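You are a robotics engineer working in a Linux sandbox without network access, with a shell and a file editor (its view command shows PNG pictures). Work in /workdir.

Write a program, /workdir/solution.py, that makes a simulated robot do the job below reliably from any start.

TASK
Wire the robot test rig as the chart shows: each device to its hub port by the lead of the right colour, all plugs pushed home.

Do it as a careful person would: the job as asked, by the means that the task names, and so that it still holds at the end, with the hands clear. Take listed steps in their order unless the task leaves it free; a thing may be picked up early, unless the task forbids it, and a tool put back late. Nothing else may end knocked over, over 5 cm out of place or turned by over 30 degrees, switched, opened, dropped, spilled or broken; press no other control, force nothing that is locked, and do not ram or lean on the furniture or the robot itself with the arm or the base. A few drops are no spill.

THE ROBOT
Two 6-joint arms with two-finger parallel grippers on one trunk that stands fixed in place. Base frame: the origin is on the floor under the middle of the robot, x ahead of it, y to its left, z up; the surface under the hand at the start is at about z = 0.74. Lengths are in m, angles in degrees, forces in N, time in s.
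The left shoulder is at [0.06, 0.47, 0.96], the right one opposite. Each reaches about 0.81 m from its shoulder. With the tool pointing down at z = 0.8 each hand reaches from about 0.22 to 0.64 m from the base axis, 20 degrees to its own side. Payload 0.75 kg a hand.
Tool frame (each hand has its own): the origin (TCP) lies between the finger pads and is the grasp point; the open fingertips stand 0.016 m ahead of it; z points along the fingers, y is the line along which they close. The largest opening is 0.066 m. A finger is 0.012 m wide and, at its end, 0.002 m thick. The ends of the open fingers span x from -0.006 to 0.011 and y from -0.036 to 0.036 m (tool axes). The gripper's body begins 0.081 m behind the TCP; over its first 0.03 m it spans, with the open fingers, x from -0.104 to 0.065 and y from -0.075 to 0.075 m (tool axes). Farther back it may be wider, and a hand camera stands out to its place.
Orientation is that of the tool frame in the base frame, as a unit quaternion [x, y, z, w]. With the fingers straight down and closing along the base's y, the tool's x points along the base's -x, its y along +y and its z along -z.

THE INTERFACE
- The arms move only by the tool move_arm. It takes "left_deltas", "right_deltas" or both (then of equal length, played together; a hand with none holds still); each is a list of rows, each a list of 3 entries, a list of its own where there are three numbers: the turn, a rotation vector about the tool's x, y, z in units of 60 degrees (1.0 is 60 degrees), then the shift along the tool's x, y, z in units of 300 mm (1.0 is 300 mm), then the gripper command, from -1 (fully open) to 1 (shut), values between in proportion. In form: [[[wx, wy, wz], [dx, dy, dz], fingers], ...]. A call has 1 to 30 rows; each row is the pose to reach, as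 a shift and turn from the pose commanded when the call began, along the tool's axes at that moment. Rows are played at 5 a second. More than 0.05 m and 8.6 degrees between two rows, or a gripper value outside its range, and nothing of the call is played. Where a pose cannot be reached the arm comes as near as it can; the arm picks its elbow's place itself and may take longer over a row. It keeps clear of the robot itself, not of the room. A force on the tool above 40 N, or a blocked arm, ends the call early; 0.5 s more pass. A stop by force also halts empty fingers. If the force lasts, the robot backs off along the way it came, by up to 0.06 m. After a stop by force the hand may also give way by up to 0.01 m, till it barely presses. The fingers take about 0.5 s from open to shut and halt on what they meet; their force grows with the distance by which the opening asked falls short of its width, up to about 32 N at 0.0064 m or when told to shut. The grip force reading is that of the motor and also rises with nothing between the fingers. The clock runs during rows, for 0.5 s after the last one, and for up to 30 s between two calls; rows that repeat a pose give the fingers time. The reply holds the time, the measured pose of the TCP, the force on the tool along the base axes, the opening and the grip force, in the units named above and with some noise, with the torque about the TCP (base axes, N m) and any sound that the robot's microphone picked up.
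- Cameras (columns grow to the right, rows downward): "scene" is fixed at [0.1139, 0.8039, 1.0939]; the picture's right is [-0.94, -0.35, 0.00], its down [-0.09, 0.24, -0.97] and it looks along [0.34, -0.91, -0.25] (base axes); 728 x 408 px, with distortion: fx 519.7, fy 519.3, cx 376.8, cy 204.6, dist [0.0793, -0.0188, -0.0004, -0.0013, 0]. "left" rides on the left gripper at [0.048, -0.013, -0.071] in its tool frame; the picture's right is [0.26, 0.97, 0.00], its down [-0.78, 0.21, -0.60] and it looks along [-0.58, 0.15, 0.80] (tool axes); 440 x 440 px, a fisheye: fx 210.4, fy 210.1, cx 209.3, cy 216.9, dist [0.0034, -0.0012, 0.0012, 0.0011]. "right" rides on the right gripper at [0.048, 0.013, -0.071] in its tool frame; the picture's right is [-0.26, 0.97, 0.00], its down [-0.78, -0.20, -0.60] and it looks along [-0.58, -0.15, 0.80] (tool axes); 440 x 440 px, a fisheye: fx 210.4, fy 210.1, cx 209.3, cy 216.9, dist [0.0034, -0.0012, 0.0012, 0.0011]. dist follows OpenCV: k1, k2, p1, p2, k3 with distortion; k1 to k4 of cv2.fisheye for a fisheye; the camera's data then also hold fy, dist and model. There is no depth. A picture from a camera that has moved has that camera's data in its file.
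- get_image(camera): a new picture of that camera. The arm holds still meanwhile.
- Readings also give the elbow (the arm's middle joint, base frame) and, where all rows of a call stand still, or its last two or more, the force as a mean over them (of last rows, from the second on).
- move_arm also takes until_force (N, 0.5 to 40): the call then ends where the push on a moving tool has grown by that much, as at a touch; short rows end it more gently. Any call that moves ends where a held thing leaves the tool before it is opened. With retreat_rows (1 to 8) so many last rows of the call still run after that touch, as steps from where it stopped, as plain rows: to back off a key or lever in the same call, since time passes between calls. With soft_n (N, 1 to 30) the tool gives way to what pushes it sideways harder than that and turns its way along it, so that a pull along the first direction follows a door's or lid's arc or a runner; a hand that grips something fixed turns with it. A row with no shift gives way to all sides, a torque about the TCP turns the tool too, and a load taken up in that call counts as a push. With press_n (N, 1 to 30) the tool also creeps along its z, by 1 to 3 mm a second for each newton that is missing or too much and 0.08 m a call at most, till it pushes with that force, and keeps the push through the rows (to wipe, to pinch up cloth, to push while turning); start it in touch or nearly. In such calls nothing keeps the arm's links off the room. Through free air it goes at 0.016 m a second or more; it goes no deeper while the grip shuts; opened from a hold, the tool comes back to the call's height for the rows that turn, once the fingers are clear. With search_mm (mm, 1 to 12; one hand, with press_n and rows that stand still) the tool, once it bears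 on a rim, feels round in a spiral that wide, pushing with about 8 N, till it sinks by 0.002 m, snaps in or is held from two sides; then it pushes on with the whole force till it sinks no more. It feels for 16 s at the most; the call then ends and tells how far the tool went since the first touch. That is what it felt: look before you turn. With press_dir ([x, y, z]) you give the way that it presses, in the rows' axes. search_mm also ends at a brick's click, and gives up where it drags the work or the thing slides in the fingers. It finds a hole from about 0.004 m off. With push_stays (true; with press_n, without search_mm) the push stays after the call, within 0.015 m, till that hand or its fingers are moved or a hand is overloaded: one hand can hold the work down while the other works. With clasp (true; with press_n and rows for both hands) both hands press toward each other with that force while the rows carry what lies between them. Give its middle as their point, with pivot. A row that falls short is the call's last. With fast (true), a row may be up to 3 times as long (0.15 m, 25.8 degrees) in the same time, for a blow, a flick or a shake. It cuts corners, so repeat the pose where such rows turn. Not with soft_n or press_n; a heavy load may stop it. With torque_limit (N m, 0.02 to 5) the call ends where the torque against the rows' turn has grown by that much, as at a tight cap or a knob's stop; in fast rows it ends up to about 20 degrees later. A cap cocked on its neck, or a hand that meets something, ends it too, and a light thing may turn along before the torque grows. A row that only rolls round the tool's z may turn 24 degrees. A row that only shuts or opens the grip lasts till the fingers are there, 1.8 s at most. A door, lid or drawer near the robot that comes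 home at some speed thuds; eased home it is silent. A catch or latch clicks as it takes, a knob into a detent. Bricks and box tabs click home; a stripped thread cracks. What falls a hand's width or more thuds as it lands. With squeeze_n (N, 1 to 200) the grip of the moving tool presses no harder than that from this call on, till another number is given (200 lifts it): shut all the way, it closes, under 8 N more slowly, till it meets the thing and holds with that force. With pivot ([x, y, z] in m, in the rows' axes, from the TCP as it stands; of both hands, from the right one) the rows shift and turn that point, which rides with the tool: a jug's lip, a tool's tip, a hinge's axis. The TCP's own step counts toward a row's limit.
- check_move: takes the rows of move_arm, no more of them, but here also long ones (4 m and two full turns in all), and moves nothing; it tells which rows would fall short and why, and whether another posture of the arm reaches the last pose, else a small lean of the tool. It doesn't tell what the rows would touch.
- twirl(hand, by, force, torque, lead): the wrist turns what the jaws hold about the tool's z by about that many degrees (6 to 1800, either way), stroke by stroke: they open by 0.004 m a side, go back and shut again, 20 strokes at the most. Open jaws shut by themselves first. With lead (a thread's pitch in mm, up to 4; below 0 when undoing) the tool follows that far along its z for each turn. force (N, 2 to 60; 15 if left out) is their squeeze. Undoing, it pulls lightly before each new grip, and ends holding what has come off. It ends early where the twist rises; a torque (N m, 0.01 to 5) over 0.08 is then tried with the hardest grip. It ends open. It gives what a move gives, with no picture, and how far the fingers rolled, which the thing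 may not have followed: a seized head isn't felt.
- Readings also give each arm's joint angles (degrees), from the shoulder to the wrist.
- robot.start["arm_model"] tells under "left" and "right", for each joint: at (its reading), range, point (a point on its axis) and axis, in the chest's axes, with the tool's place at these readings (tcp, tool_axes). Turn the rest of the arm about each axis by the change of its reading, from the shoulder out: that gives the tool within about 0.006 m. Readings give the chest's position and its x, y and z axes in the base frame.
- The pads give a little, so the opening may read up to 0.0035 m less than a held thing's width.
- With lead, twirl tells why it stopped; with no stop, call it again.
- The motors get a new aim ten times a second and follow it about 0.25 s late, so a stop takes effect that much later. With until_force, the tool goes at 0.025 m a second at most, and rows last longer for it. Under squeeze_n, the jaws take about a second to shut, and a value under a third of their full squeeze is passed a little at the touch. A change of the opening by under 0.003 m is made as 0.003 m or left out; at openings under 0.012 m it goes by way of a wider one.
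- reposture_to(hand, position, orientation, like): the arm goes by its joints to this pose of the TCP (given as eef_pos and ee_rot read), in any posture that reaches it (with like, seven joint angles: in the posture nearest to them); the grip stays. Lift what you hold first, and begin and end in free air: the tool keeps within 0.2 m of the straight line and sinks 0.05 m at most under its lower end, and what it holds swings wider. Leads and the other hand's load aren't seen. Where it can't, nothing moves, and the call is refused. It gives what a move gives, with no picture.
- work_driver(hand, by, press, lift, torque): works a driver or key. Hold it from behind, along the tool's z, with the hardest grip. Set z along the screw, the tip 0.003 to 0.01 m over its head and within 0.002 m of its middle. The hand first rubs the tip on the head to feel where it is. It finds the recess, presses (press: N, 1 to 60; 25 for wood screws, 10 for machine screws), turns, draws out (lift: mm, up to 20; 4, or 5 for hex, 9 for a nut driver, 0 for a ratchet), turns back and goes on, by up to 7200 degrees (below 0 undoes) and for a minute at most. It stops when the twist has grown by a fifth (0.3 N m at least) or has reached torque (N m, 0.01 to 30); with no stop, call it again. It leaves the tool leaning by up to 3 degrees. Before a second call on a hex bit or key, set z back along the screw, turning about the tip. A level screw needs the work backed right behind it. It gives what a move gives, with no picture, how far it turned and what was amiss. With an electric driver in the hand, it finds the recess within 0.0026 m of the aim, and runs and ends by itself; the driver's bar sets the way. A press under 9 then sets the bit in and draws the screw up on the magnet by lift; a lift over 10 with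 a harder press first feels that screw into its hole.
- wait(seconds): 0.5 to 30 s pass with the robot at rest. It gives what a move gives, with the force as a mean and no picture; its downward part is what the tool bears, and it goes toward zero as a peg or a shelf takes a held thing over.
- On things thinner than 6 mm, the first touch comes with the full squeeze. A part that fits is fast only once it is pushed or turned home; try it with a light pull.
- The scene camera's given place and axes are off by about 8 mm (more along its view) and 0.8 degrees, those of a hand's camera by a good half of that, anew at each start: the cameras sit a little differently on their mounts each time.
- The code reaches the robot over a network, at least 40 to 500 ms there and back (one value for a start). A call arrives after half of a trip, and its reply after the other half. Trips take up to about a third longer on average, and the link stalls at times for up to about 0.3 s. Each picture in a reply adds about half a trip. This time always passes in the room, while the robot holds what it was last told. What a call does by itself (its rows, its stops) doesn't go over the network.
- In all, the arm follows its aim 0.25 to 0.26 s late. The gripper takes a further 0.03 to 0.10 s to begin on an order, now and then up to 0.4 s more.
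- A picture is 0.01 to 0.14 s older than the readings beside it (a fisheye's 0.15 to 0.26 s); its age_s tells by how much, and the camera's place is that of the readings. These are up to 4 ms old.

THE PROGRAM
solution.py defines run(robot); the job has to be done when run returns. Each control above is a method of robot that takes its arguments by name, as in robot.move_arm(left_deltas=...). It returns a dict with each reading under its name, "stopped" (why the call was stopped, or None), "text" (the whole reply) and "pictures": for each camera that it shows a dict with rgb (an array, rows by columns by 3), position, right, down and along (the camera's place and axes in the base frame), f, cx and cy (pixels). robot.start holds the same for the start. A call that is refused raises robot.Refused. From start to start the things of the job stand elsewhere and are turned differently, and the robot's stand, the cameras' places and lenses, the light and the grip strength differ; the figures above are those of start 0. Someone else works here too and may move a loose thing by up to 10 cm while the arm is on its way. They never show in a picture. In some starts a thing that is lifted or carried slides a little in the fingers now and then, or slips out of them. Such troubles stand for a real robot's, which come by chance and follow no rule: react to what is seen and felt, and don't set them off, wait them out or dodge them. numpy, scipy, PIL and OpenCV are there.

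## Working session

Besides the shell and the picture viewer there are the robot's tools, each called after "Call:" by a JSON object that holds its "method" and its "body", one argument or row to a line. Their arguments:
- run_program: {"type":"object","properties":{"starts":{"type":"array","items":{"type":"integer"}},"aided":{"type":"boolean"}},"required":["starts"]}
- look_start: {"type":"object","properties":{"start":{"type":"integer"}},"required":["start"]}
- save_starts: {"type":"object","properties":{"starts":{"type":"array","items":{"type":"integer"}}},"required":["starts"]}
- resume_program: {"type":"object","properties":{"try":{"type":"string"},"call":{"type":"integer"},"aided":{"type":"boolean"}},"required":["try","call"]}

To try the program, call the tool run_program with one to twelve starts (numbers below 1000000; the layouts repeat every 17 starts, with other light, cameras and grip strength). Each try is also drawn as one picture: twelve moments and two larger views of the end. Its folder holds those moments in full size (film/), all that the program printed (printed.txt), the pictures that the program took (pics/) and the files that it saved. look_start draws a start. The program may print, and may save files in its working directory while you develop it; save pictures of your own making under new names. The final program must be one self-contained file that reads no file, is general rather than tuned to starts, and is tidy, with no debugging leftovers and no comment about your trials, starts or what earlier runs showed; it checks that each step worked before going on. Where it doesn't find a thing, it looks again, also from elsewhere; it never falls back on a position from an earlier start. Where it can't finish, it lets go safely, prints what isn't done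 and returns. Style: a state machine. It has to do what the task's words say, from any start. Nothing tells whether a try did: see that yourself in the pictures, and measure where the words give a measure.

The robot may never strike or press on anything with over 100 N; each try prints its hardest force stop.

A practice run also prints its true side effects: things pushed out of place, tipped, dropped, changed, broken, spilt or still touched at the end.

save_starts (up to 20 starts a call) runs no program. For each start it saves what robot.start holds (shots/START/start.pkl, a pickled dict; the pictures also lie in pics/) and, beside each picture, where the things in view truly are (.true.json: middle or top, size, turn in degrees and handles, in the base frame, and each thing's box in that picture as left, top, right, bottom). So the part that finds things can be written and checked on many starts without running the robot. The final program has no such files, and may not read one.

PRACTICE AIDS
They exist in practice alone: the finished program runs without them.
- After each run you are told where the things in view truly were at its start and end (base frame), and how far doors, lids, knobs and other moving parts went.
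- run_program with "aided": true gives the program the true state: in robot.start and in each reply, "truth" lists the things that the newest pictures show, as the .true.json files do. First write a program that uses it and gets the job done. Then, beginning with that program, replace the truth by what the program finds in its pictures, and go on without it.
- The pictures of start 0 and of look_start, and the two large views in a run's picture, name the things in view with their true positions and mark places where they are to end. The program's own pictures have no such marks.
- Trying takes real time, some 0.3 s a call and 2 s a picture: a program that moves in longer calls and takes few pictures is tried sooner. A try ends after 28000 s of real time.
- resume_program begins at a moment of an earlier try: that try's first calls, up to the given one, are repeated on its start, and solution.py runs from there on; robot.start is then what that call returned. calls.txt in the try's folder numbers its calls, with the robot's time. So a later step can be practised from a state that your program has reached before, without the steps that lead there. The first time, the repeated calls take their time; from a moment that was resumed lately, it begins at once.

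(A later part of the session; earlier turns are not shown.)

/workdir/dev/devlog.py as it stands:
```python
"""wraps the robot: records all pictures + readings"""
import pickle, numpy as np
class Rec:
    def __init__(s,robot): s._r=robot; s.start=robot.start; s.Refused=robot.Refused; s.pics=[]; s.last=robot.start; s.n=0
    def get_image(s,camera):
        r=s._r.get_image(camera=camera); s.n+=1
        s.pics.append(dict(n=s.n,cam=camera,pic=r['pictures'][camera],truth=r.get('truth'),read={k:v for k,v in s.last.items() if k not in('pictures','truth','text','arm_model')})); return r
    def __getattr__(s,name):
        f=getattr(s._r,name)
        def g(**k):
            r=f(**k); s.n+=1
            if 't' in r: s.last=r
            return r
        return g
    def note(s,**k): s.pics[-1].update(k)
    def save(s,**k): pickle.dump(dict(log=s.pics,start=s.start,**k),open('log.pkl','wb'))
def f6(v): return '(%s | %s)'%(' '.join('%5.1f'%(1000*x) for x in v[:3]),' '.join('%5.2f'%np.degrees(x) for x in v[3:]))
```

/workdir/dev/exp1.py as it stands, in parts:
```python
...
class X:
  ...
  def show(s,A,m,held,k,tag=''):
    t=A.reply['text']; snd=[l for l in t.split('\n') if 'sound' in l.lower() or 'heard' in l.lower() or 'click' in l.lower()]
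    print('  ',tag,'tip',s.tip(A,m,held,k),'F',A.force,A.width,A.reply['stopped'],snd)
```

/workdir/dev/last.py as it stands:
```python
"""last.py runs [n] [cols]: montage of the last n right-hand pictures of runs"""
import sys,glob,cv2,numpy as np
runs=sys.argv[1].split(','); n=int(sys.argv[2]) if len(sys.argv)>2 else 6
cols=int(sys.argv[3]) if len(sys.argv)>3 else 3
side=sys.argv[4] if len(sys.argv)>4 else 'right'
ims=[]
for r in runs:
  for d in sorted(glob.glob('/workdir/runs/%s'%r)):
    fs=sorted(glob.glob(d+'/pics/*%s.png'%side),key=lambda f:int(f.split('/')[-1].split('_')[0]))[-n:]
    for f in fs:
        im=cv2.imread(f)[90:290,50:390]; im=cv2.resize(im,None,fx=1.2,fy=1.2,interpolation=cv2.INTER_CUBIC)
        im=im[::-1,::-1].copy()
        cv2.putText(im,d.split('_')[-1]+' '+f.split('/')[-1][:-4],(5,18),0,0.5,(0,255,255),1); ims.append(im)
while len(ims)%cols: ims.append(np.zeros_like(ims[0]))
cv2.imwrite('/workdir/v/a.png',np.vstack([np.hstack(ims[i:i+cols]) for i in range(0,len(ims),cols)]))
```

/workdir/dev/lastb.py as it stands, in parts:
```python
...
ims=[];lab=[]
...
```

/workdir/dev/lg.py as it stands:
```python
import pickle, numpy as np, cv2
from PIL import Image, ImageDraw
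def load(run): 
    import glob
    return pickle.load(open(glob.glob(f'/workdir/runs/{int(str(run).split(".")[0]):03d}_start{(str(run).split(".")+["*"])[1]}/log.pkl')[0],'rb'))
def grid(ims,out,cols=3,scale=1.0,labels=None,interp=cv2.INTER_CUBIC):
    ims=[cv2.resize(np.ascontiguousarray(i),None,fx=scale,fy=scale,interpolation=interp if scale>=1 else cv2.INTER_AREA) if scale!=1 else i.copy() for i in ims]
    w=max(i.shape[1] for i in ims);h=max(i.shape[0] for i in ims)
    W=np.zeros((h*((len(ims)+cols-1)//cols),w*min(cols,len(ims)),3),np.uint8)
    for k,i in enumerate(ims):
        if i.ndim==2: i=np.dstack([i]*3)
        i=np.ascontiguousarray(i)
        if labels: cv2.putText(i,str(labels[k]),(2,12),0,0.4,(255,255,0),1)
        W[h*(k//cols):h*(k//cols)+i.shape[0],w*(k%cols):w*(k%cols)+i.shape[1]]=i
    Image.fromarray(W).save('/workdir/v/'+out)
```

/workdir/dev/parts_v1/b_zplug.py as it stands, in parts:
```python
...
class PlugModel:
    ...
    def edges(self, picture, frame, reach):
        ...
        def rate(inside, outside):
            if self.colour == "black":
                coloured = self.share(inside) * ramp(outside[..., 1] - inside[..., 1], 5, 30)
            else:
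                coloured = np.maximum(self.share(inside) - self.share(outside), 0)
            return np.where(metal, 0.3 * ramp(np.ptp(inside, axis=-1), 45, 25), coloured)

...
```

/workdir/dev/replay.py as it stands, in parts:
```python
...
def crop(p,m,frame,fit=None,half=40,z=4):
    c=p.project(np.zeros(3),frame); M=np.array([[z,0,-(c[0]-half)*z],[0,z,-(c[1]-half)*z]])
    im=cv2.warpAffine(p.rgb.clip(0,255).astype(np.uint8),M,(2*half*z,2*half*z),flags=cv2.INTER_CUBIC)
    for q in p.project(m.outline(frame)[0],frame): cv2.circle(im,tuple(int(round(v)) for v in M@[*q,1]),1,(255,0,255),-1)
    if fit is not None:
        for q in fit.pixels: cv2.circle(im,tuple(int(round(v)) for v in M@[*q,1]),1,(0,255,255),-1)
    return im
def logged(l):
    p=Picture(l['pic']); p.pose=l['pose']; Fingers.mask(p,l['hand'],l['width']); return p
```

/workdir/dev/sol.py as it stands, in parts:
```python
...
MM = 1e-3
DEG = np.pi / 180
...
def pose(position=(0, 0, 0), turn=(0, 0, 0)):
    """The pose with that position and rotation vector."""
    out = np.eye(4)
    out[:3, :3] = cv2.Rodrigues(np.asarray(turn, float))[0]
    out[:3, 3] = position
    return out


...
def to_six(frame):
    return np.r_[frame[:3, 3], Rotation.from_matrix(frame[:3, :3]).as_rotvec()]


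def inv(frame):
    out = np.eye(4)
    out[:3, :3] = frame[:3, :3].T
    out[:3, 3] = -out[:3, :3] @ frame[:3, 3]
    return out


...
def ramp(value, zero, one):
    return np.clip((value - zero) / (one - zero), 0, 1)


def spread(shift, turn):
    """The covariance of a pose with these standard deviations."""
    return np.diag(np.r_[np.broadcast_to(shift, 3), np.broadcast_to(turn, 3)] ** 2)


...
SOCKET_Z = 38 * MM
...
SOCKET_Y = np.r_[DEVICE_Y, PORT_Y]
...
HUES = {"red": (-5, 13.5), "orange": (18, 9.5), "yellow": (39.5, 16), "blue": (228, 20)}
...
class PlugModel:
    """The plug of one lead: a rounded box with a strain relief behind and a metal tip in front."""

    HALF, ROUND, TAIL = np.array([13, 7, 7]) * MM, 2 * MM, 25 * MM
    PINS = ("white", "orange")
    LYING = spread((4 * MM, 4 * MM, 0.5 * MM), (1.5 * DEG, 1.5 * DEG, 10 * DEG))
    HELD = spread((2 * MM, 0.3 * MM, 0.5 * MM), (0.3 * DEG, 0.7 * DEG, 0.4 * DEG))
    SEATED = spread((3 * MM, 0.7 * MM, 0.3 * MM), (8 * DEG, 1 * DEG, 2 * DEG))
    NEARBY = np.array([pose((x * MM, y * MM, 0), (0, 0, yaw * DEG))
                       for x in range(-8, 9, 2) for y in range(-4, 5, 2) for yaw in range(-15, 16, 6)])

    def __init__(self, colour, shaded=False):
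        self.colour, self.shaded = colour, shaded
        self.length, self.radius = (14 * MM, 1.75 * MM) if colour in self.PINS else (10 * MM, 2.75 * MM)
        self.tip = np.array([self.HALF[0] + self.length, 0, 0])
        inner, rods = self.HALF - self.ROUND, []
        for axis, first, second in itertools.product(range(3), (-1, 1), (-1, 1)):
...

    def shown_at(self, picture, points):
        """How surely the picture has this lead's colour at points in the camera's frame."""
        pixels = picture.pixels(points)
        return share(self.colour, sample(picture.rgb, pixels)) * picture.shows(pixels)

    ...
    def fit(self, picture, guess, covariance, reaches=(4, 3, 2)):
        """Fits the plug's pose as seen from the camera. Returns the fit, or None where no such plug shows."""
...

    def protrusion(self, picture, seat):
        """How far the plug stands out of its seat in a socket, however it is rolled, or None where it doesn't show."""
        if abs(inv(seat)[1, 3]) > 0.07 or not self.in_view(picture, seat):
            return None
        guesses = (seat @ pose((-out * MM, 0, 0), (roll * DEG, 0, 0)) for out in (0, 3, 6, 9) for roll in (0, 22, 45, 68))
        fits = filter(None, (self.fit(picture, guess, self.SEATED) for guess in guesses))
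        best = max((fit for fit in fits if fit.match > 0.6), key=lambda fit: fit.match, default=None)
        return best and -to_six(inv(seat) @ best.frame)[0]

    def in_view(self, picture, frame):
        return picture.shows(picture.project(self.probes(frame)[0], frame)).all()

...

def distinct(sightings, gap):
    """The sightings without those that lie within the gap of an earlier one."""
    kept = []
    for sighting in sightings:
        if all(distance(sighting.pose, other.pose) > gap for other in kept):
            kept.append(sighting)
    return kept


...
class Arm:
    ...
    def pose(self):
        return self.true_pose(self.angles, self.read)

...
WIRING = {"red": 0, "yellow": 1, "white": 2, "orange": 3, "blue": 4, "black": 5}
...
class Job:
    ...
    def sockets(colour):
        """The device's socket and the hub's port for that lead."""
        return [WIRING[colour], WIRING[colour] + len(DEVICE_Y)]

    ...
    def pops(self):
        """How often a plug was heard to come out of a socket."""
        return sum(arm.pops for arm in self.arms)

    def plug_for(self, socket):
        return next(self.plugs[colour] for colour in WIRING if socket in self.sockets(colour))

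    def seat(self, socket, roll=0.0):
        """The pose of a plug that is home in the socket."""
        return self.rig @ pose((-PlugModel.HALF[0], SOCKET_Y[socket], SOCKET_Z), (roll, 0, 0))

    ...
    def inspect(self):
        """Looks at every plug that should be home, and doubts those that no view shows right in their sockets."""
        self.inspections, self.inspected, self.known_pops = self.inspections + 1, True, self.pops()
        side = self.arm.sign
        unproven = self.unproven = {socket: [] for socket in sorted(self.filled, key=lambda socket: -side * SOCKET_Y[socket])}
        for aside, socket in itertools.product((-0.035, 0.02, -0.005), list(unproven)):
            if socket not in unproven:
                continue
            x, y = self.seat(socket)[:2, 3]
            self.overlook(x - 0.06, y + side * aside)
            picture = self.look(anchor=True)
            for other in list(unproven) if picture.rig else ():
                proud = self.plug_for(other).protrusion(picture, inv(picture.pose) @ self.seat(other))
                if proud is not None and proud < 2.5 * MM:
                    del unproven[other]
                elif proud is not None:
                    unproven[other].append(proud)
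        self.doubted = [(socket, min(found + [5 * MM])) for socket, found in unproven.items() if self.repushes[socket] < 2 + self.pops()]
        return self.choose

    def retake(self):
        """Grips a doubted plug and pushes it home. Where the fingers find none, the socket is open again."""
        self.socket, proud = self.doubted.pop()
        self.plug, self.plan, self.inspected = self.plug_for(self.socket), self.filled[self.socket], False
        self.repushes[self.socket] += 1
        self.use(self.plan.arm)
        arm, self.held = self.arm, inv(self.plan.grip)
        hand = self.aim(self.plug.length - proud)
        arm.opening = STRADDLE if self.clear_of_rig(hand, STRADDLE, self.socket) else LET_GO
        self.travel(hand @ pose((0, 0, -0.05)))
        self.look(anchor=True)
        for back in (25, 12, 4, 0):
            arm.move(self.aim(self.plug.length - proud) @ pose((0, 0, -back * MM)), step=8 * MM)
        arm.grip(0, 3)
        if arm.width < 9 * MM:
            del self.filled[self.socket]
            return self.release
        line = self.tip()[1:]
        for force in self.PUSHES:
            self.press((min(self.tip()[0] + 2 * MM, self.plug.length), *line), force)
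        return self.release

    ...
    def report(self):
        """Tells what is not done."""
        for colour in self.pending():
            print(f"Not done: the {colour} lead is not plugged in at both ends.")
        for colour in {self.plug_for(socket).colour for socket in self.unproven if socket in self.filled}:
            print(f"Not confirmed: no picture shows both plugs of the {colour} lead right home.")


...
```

View /workdir/v/a.png

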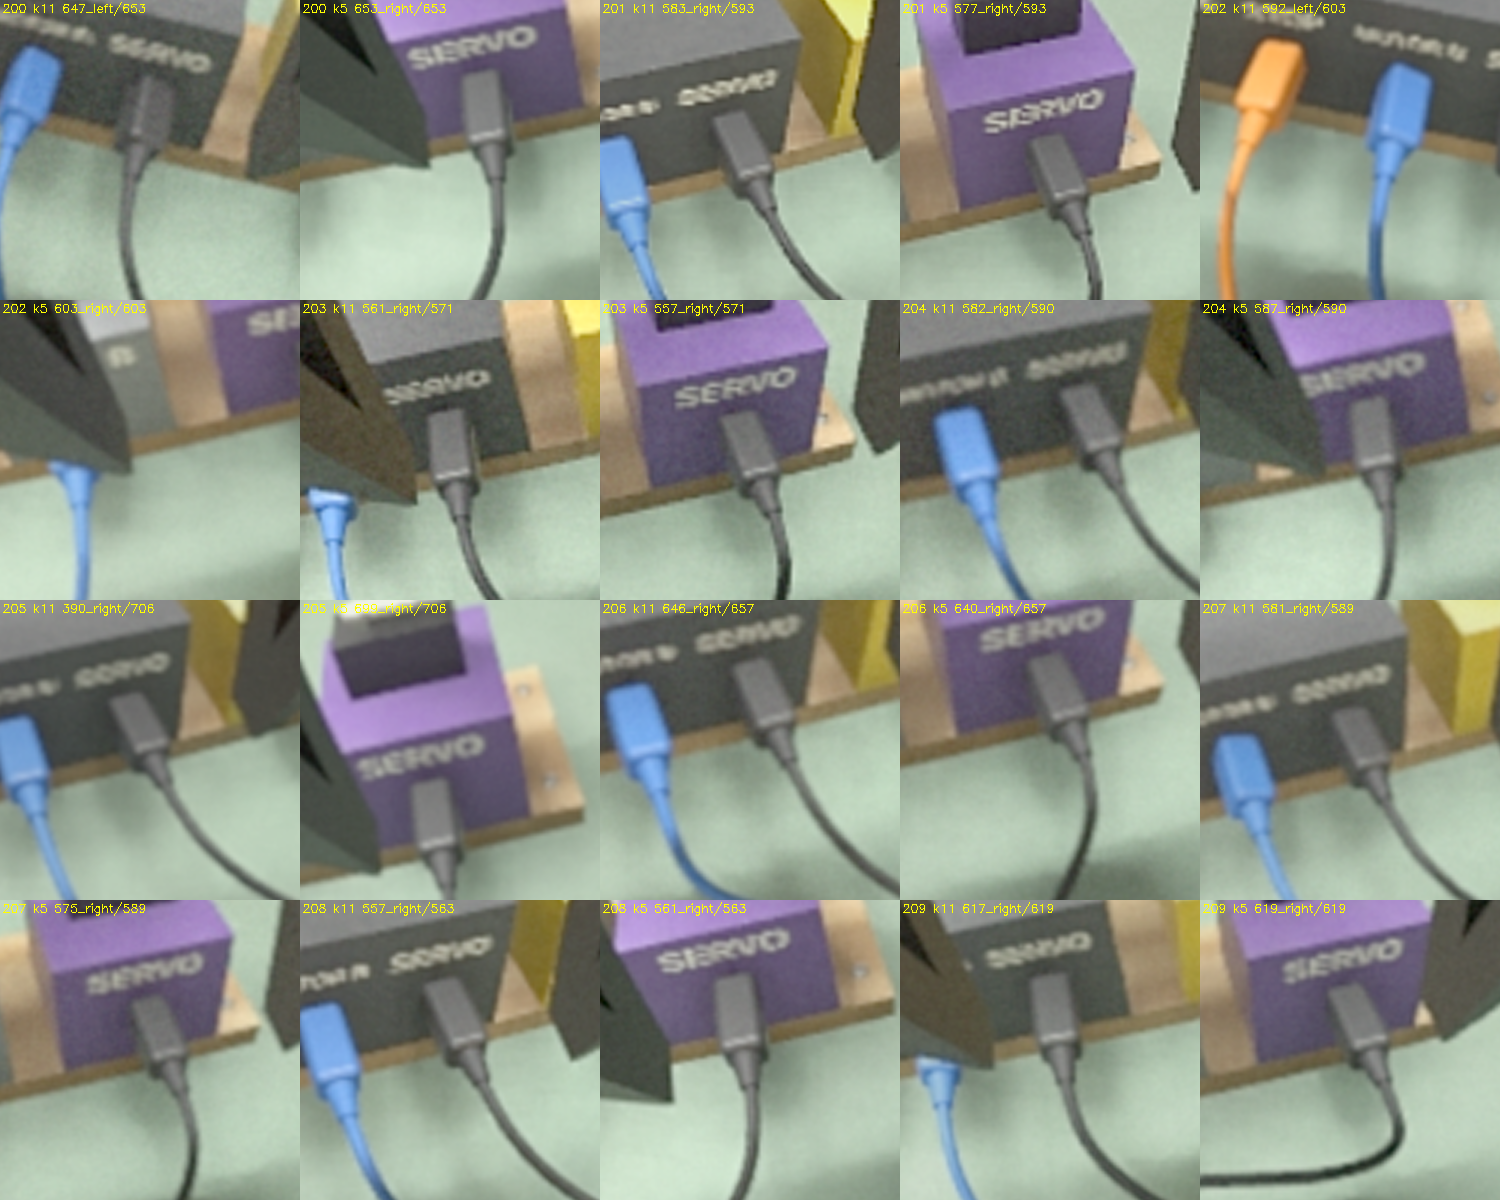

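```bash
cd /workdir/dev; python last.py 035_start202 3 3 right; cp ../v/a.png ../v/b.png; python last.py 035_start202,035_start205 6 3 left; python - <<'EOF'
import cv2,numpy as np
a=cv2.imread('/workdir/v/a.png');b=cv2.imread('/workdir/v/b.png'); cv2.imwrite('/workdir/v/a.png',np.vstack([b,a]))
EOF
```

```text
(no output)
```

View /workdir/v/a.png

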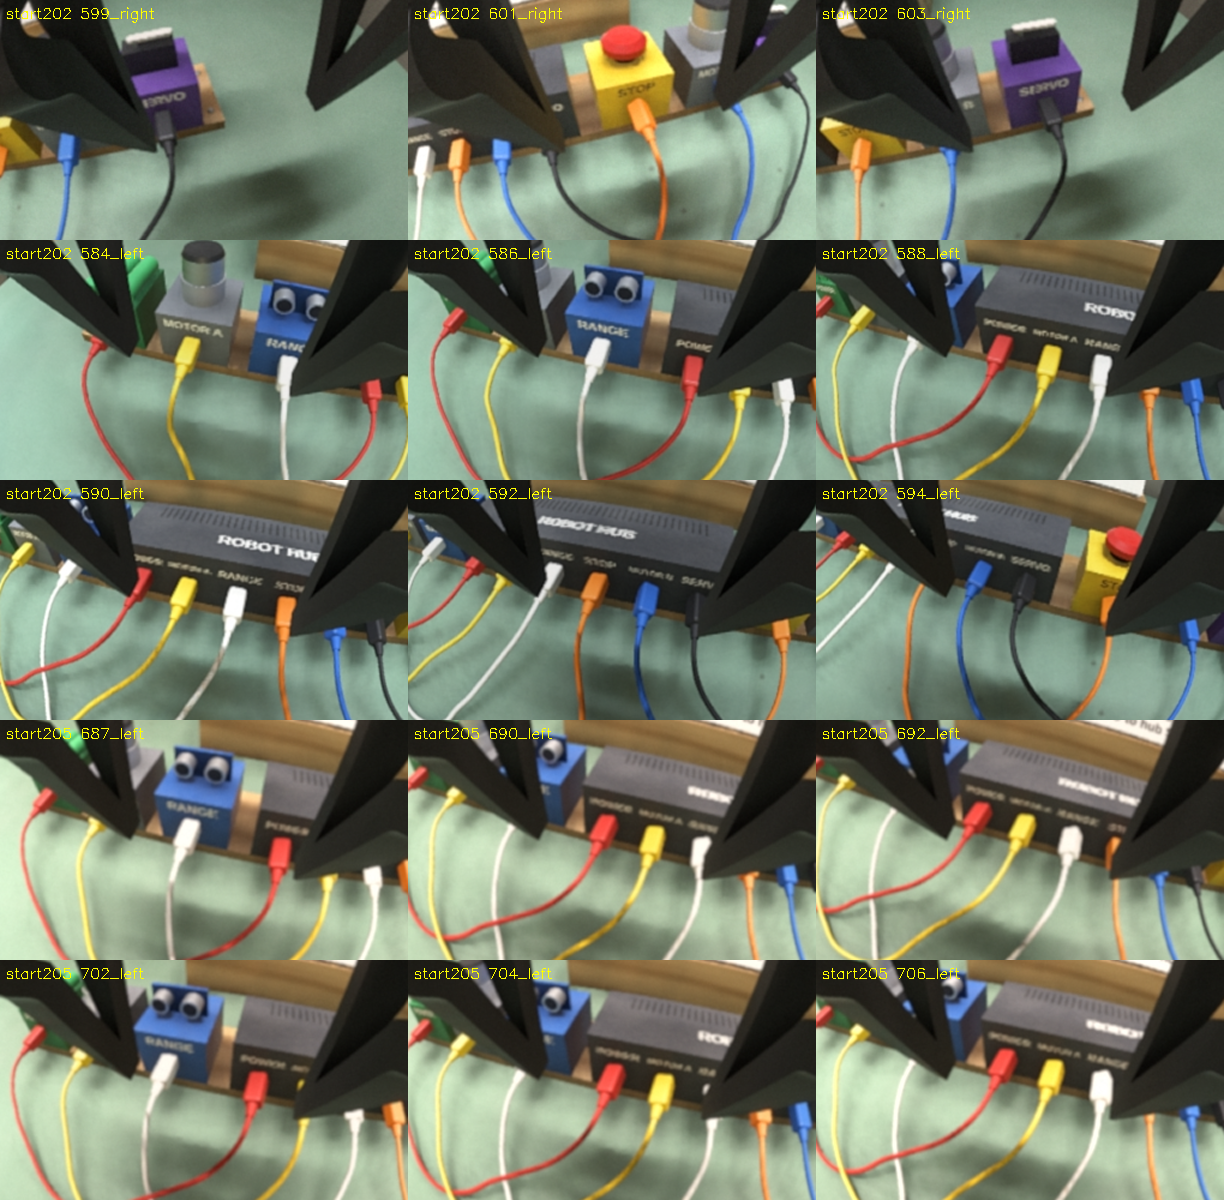

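View /workdir/runs/035_start209/film.png

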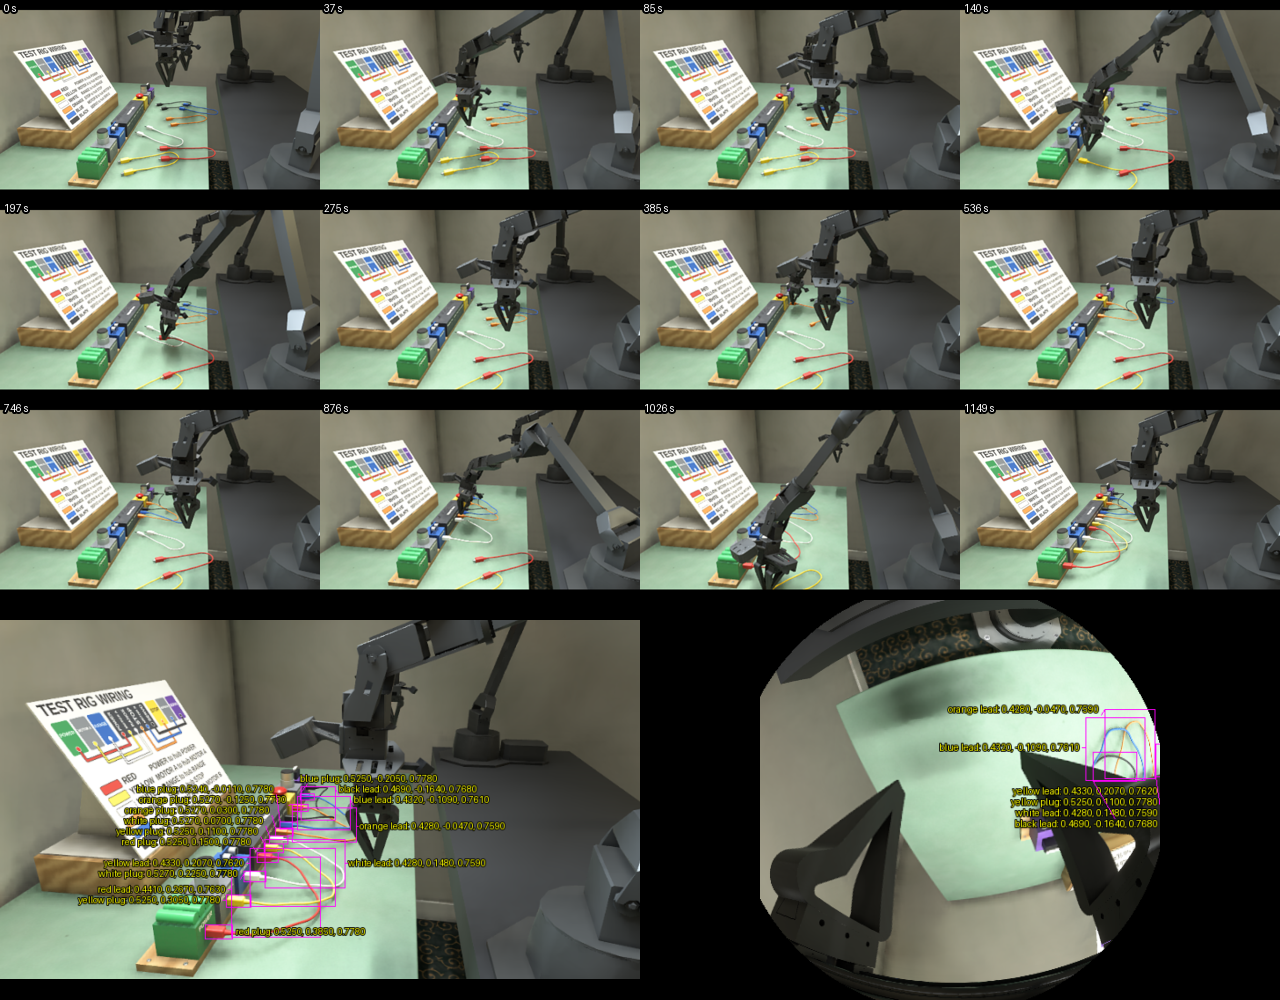

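```bash
cd /workdir/dev; cat > t_ins5.py <<'EOF'
from replay import *
import sys
np.set_printoptions(precision=1,suppress=True,linewidth=200)
WIR=list(WIRING); ims=[];lab=[]
for run,items in eval(sys.argv[1]):
    L=load(run)
    for i,k in items:
        l=L['log'][i]; p=logged(l); m=PlugModel(WIR[k%6]); seat=inv(p.pose)@l['rig']@pose((-.013,SOCKET_Y[k],SOCKET_Z))
        fits=[m.fit(p,seat@pose((-o*MM,0,0),(r*DEG,0,0)),m.SEATED) for o in (0,3,6,9) for r in (0,22,45,68)]
        f=max(filter(None,fits),key=lambda f:f.match,default=None)
        print(run,i,k,f and f6(to_six(inv(seat)@f.frame)),f and (round(f.likeness,2),round(f.outlined,2)),inv(seat)[:3,3]*1000,l['rigfit'])
        im=crop(p,m,f.frame if f else seat,f,36,4)
        ims.append(im); lab.append('%s %d k%d'%(run,i,k))
grid(ims[:20],'a.png',cols=5,labels=lab[:20])
EOF
python t_ins5.py "[('24.35',[(131,6),(131,7),(135,6),(135,7),(141,7)]),('26.45',[(103,7),(107,7)]),('26.44',[(105,9),(106,9)]),('26.43',[(103,7)])]"
```

```text
24.35 131 6 ( -4.4   1.0   1.8 | 50.01  1.26 -3.02) (np.float64(0.51), np.float64(0.7)) [-141.9  -53.5  160. ] 307
24.35 131 7 ( -3.3   1.0   0.7 | 38.06  0.09 -0.47) (np.float64(0.34), np.float64(0.37)) [-141.9  -13.5  160. ] 307
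24.35 135 6 ( -3.1   1.0   1.2 | 80.79  0.32 -3.91) (np.float64(0.71), np.float64(0.83)) [-142.5  -33.8  162. ] 486
24.35 135 7 ( -3.2   1.5   1.1 | 39.96 -0.10  0.76) (np.float64(0.26), np.float64(0.27)) [-142.5    6.2  162. ] 486
24.35 141 7 ( -2.8   1.0   0.7 | 40.84  0.23 -1.57) (np.float64(0.26), np.float64(0.42)) [-140.6  -15.   161.8] 306
26.45 103 7 ( -3.6   0.9   0.7 | 36.28  0.18 -0.71) (np.float64(0.5), np.float64(0.46)) [-143.3  -12.8  158.3] 426
26.45 107 7 ( -6.2   0.7   0.5 | 43.30  0.46 -2.19) (np.float64(0.43), np.float64(0.19)) [-144.2    4.2  151. ] 519
26.44 105 9 ( -2.0  -0.4  -0.4 | 66.40 -0.10  0.59) (np.float64(0.27), np.float64(0.3)) [-118.2  -13.9  154.5] 464
26.44 106 9 ( -8.0   0.2   0.3 | 69.38  0.14 -0.61) (np.float64(0.31), np.float64(0.19)) [-156.5  -46.8  145.9] 459
26.43 103 7 ( -2.3   1.1   0.6 | 45.76  0.05  0.96) (np.float64(0.49), np.float64(0.24)) [-118.3   25.5  145.2] 368
```

View /workdir/v/a.png

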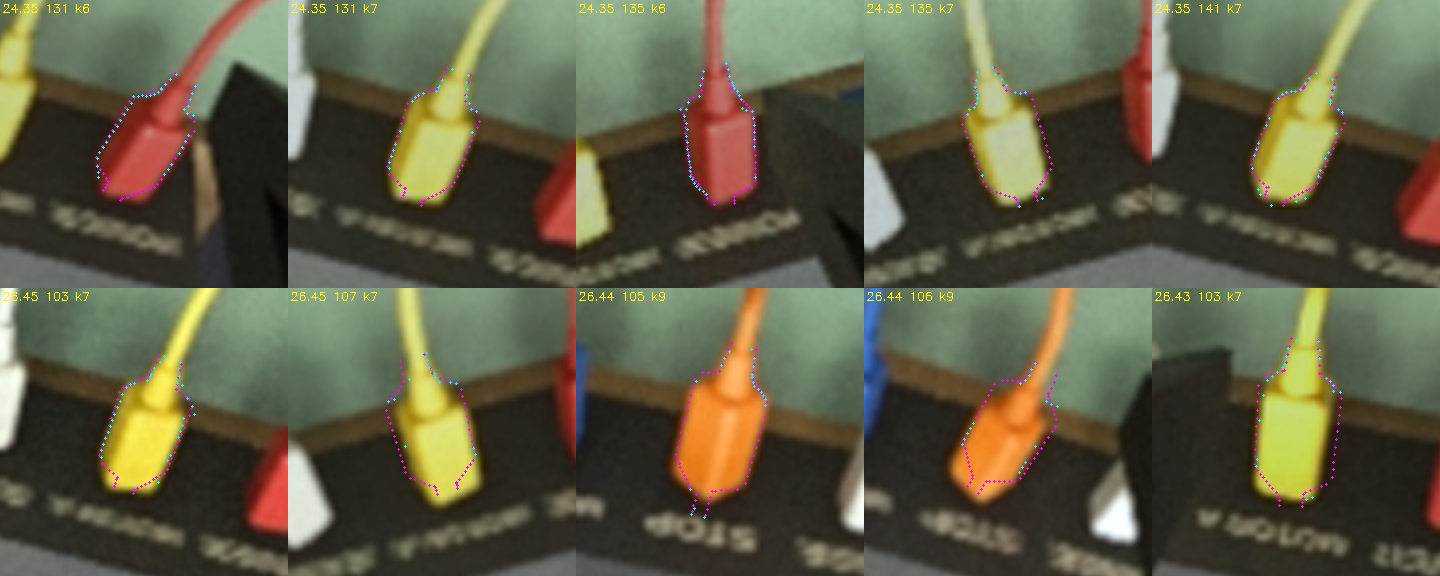

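```bash
cd /workdir/dev; cat > t_ins6.py <<'EOF'
from replay import *
import sol,glob,os,sys,multiprocessing as mp
WIR=list(WIRING); _share=sol.share
def variant(lo):
    def sh(colour,rgb,shaded=False):
        r=_share(colour,rgb,shaded)
        return r*ramp(rgb.max(-1),lo,lo+20) if colour in HUES and not shaded and lo else r
    sol.share=sh
LOS=eval(sys.argv[1])
def work(d):
    n,st=os.path.basename(d).split('_start'); n=int(n); out=[]
    L=load('%d.%s'%(n,st))
    for i,l in enumerate(L['log']):
        if l.get('tag')!='inspect' or not l['rigfit']: continue
        p=logged(l)
        for k in l['filled']:
            m=PlugModel(WIR[k%6]); W=l['rig']@pose((-.013,SOCKET_Y[k],SOCKET_Z)); seat=inv(p.pose)@W
            if m.colour in HUES and abs(inv(seat)[1,3])<.07 and m.in_view(p,seat):
                tr=[t for t in l.get('truth') or [] if t['name']==m.colour+' plug' and abs(t['centre'][1]-W[1,3])<.04 and abs(t['centre'][0]-W[0,3])<.05]
                tr=min(tr,key=lambda t:np.linalg.norm(np.array(t['centre'])-W[:3,3]))['centre'] if tr else None
                res={}
                for lo in LOS:
                    variant(lo)
                    fits=[m.fit(p,seat@pose((-o*MM,0,0),(r*DEG,0,0)),m.SEATED) for o in (0,3,6,9) for r in (0,22,45,68)]
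                    f=max(filter(None,fits),key=lambda f:f.match,default=None)
                    res[lo]=(-to_six(inv(seat)@f.frame)[0]*1000,f.match) if f else (np.nan,0)
                out.append(dict(run='%d.%s'%(n,st),i=i,k=k,truth=tr,res=res))
    return out
if __name__=='__main__':
    ds=[d for d in sorted(glob.glob('/workdir/runs/0[2-9][0-9]_start*')) if int(os.path.basename(d)[:3])>=23 and os.path.exists(d+'/log.pkl')]
    with mp.Pool(2) as P: R=sum(P.map(work,ds,1),[])
    pickle.dump(R,open('/tmp/ins6.pkl','wb'))
    np.set_printoptions(precision=2,suppress=True,linewidth=200)
    S=collections.defaultdict(list)
    for r in R:
        c=WIR[r['k']%6]; t=r['truth']
        if t is None: continue
        if t[2]<.77: lab='gone'
        else:
            home=min((.475,.525),key=lambda h:abs(h-t[0]))+(.002 if c in('white','orange') else 0); lab='home' if home-t[0]<.0015 else 'proud'
        for lo in LOS: S[lab,c if lab=='home' else '',lab=='home' and r['k']>5,lo].append(r['res'][lo])
    for k,v in sorted(S.items()):
        v=np.array(v); ok=(v[:,0]<2.5)&(v[:,1]>.6)
        print(k,len(v),'passed',ok.sum(),np.nanpercentile(v[:,0],[0,50,90,100]),np.percentile(v[:,1],[0,10,50,100]))
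EOF
time OMP_NUM_THREADS=1 OPENBLAS_NUM_THREADS=1 python t_ins6.py "(0,50,70,90)"
```

```text
('gone', '', False, 0) 28 passed 0 [ 2.15  9.16 13.84 15.16] [0.   0.   0.   0.72]
('gone', '', False, 50) 28 passed 0 [16.77 17.19 17.53 17.62] [0.   0.   0.   0.72]
('gone', '', False, 70) 28 passed 0 [15.8  16.   16.16 16.2 ] [0.   0.   0.   0.52]
('gone', '', False, 90) 28 passed 0 [nan nan nan nan] [0. 0. 0. 0.]
('home', 'blue', False, 0) 43 passed 43 [-0.18  0.77  0.97  1.53] [1.28 1.42 1.52 1.82]
('home', 'blue', False, 50) 43 passed 43 [-0.17  0.73  0.94  1.49] [1.36 1.45 1.53 1.82]
('home', 'blue', False, 70) 43 passed 43 [-0.19  0.82  1.14  2.12] [1.49 1.53 1.6  1.84]
('home', 'blue', False, 90) 43 passed 43 [-0.79  0.74  1.18  1.49] [1.36 1.47 1.59 1.8 ]
('home', 'blue', True, 0) 49 passed 49 [-0.16  0.85  1.22  1.54] [1.33 1.43 1.67 1.88]
('home', 'blue', True, 50) 49 passed 49 [-0.16  0.95  1.4   1.66] [1.63 1.71 1.77 1.94]
('home', 'blue', True, 70) 49 passed 49 [-0.16  0.86  1.35  1.55] [1.62 1.71 1.77 1.95]
('home', 'blue', True, 90) 49 passed 49 [-0.26  0.96  1.45  1.55] [1.37 1.6  1.75 1.97]
('home', 'orange', False, 0) 55 passed 52 [0.1  0.87 1.27 1.49] [0.   1.29 1.38 1.66]
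('home', 'orange', False, 50) 55 passed 52 [0.07 0.87 1.31 1.49] [0.   1.29 1.38 1.66]
('home', 'orange', False, 70) 55 passed 52 [0.04 0.84 1.34 1.53] [0.   1.33 1.5  1.74]
('home', 'orange', False, 90) 55 passed 52 [0.22 0.83 1.29 1.55] [0.   1.42 1.6  1.85]
('home', 'orange', True, 0) 64 passed 58 [-0.22  0.87  1.99  7.99] [0.36 0.69 0.93 1.34]
('home', 'orange', True, 50) 64 passed 63 [0.14 0.79 1.09 1.51] [0.44 1.29 1.45 1.75]
('home', 'orange', True, 70) 64 passed 62 [0.2  0.77 1.1  4.1 ] [0.55 1.44 1.62 1.93]
('home', 'orange', True, 90) 64 passed 63 [0.19 0.75 1.05 5.09] [0.63 1.53 1.74 2.01]
('home', 'red', False, 0) 44 passed 44 [-0.04  0.75  1.09  1.61] [1.49 1.55 1.66 1.84]
('home', 'red', False, 50) 44 passed 44 [-0.04  0.75  1.09  1.61] [1.49 1.55 1.66 1.84]
('home', 'red', False, 70) 44 passed 44 [-0.04  0.75  1.08  1.61] [1.51 1.55 1.65 1.84]
('home', 'red', False, 90) 44 passed 44 [-0.34  0.83  1.19  1.98] [1.38 1.49 1.59 1.85]
('home', 'red', True, 0) 57 passed 53 [0.07 0.93 2.14 4.42] [0.88 1.03 1.24 1.57]
('home', 'red', True, 50) 57 passed 56 [0.37 0.8  1.67 2.59] [1.35 1.54 1.75 1.91]
('home', 'red', True, 70) 57 passed 56 [0.14 0.75 1.69 2.68] [1.44 1.56 1.76 1.93]
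('home', 'red', True, 90) 57 passed 56 [-0.06  0.8   1.94  2.73] [1.42 1.5  1.74 1.98]
('home', 'yellow', False, 0) 39 passed 39 [0.08 0.61 1.15 2.1 ] [0.62 0.84 1.03 1.61]
('home', 'yellow', False, 50) 39 passed 39 [0.14 0.63 1.1  1.47] [0.62 0.86 1.22 1.61]
('home', 'yellow', False, 70) 39 passed 39 [0.18 0.64 1.12 1.68] [0.61 1.15 1.45 1.81]
('home', 'yellow', False, 90) 39 passed 39 [0.22 0.59 1.3  2.15] [0.93 1.37 1.61 1.96]
('home', 'yellow', True, 0) 45 passed 37 [-0.48  1.53  2.93  6.23] [0.53 0.64 0.8  1.36]
('home', 'yellow', True, 50) 45 passed 45 [0.11 0.72 1.44 1.93] [1.25 1.31 1.44 1.74]
('home', 'yellow', True, 70) 45 passed 45 [0.16 0.82 1.68 1.83] [1.42 1.48 1.63 1.93]
('home', 'yellow', True, 90) 45 passed 45 [-0.4   0.77  1.64  1.83] [1.54 1.66 1.76 2.09]
('proud', '', False, 0) 33 passed 0 [3.1  6.05 7.45 8.03] [0.58 0.96 1.44 1.88]
('proud', '', False, 50) 33 passed 0 [3.1  6.12 7.54 8.03] [0.58 1.33 1.66 1.88]
('proud', '', False, 70) 33 passed 0 [5.15 6.18 7.39 8.03] [0.58 1.39 1.69 1.88]
('proud', '', False, 90) 33 passed 0 [5.02 6.16 7.38 8.03] [0.59 1.47 1.7  1.89]
numpy/lib/_nanfunctions_impl.py:1406: RuntimeWarning: All-NaN slice encountered
  return _nanquantile_unchecked(

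real	3m42.991s
user	7m2.195s
sys	0m3.007s
```

```bash
cd /workdir/dev; python - <<'EOF'
p='parts/b_zplug.py'; s=open(p).read()
s=s.replace('''    SEATED = spread((3 * MM, 0.7 * MM, 0.3 * MM), (8 * DEG, 1 * DEG, 2 * DEG))
''','')
old=s[s.index('    def protrusion('):s.index('    def in_view(')]
s=s.replace(old,'')
s=s.replace('''    def shown_at(self, picture, points):''','''    def share(self, rgb, shaded=False):
        return share(self.colour, rgb, shaded)

    def shown_at(self, picture, points):''')
head,tail=s.split('    def shown_at(self, picture, points):')
tail=tail.replace('share(self.colour, ','self.share(')
s=head+'    def shown_at(self, picture, points):'+tail
s=s.replace('''def distinct(sightings, gap):''','''class SeatedPlug(PlugModel):
    """A plug in a socket. The hub's dark face takes on the hue of a plug before it, so dim hues don't count."""

    SEATED = spread((3 * MM, 0.7 * MM, 0.3 * MM), (8 * DEG, 1 * DEG, 2 * DEG))

    def share(self, rgb, shaded=False):
        return super().share(rgb, shaded) * (ramp(rgb.max(-1), 70, 90) if self.colour in HUES else 1)

    def protrusion(self, picture, seat):
        """How far the plug stands out of its seat, however it is rolled, or None where it doesn't show."""
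        if abs(inv(seat)[1, 3]) > 0.07 or not self.in_view(picture, seat):
            return None
        guesses = (seat @ pose((-out * MM, 0, 0), (roll * DEG, 0, 0)) for out in (0, 3, 6, 9) for roll in (0, 22, 45, 68))
        fits = filter(None, (self.fit(picture, guess, self.SEATED) for guess in guesses))
        best = max((fit for fit in fits if fit.match > 0.6), key=lambda fit: fit.match, default=None)
        return best and -to_six(inv(seat) @ best.frame)[0]


def distinct(sightings, gap):''')
open(p,'w').write(s)
p='parts/d_job.py'; s=open(p).read()
s=s.replace('''    def plug_for(self, socket):
        return next(self.plugs[colour] for colour in WIRING if socket in self.sockets(colour))
''','''    def colour_for(self, socket):
        return next(colour for colour in WIRING if socket in self.sockets(colour))
''')
s=s.replace("proud = self.plug_for(other).protrusion(","proud = SeatedPlug(self.colour_for(other)).protrusion(")
s=s.replace("self.plug, self.plan, self.inspected = self.plug_for(self.socket), self.filled","self.plug, self.plan, self.inspected = self.plugs[self.colour_for(self.socket)], self.filled")
s=s.replace("{self.plug_for(socket).colour for","{self.colour_for(socket) for")
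s=s.replace('''        self.doubted = [(socket, min(found + [5 * MM])) for socket, found in unproven.items() if self.repushes[socket] < 2 + self.pops()]
''','''        self.doubted = [socket for socket in unproven if self.repushes[socket] < 2 + self.pops()]
''')
s=s.replace('''        self.socket, proud = self.doubted.pop()
''','''        self.socket = self.doubted.pop()
        proud = min(self.unproven[self.socket] + [5 * MM])
''')
open(p,'w').write(s)
EOF
sh build.sh; grep -n "plug_for\|self.share(\|share(self" sol.py | cut -c1-150; awk 'length>135 {print FNR": "length}' sol.py
printf "import sys; sys.path.insert(0,'/workdir/dev')\nfrom devjob import *\n" > ../solution.py
```

```text
454:    def share(self, rgb, shaded=False):
455:        return share(self.colour, rgb, shaded)
460:        return self.share(sample(picture.rgb, pixels)) * picture.shows(pixels)
464:        own = self.share(inside, self.shaded)
500:                coloured = np.maximum(self.stands_out(inside, outside) - self.share(outside), 0)
563:        foreign = self.share(rgb, self.shaded) < 0.5
587:        own[free] = picture.shows(pixels) & (self.share(sample(picture.smooth, pixels)) > 0.5)
624:    def share(self, rgb, shaded=False):
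574: 136
973: 149
1295: 136
1359: 146
1389: 141
```

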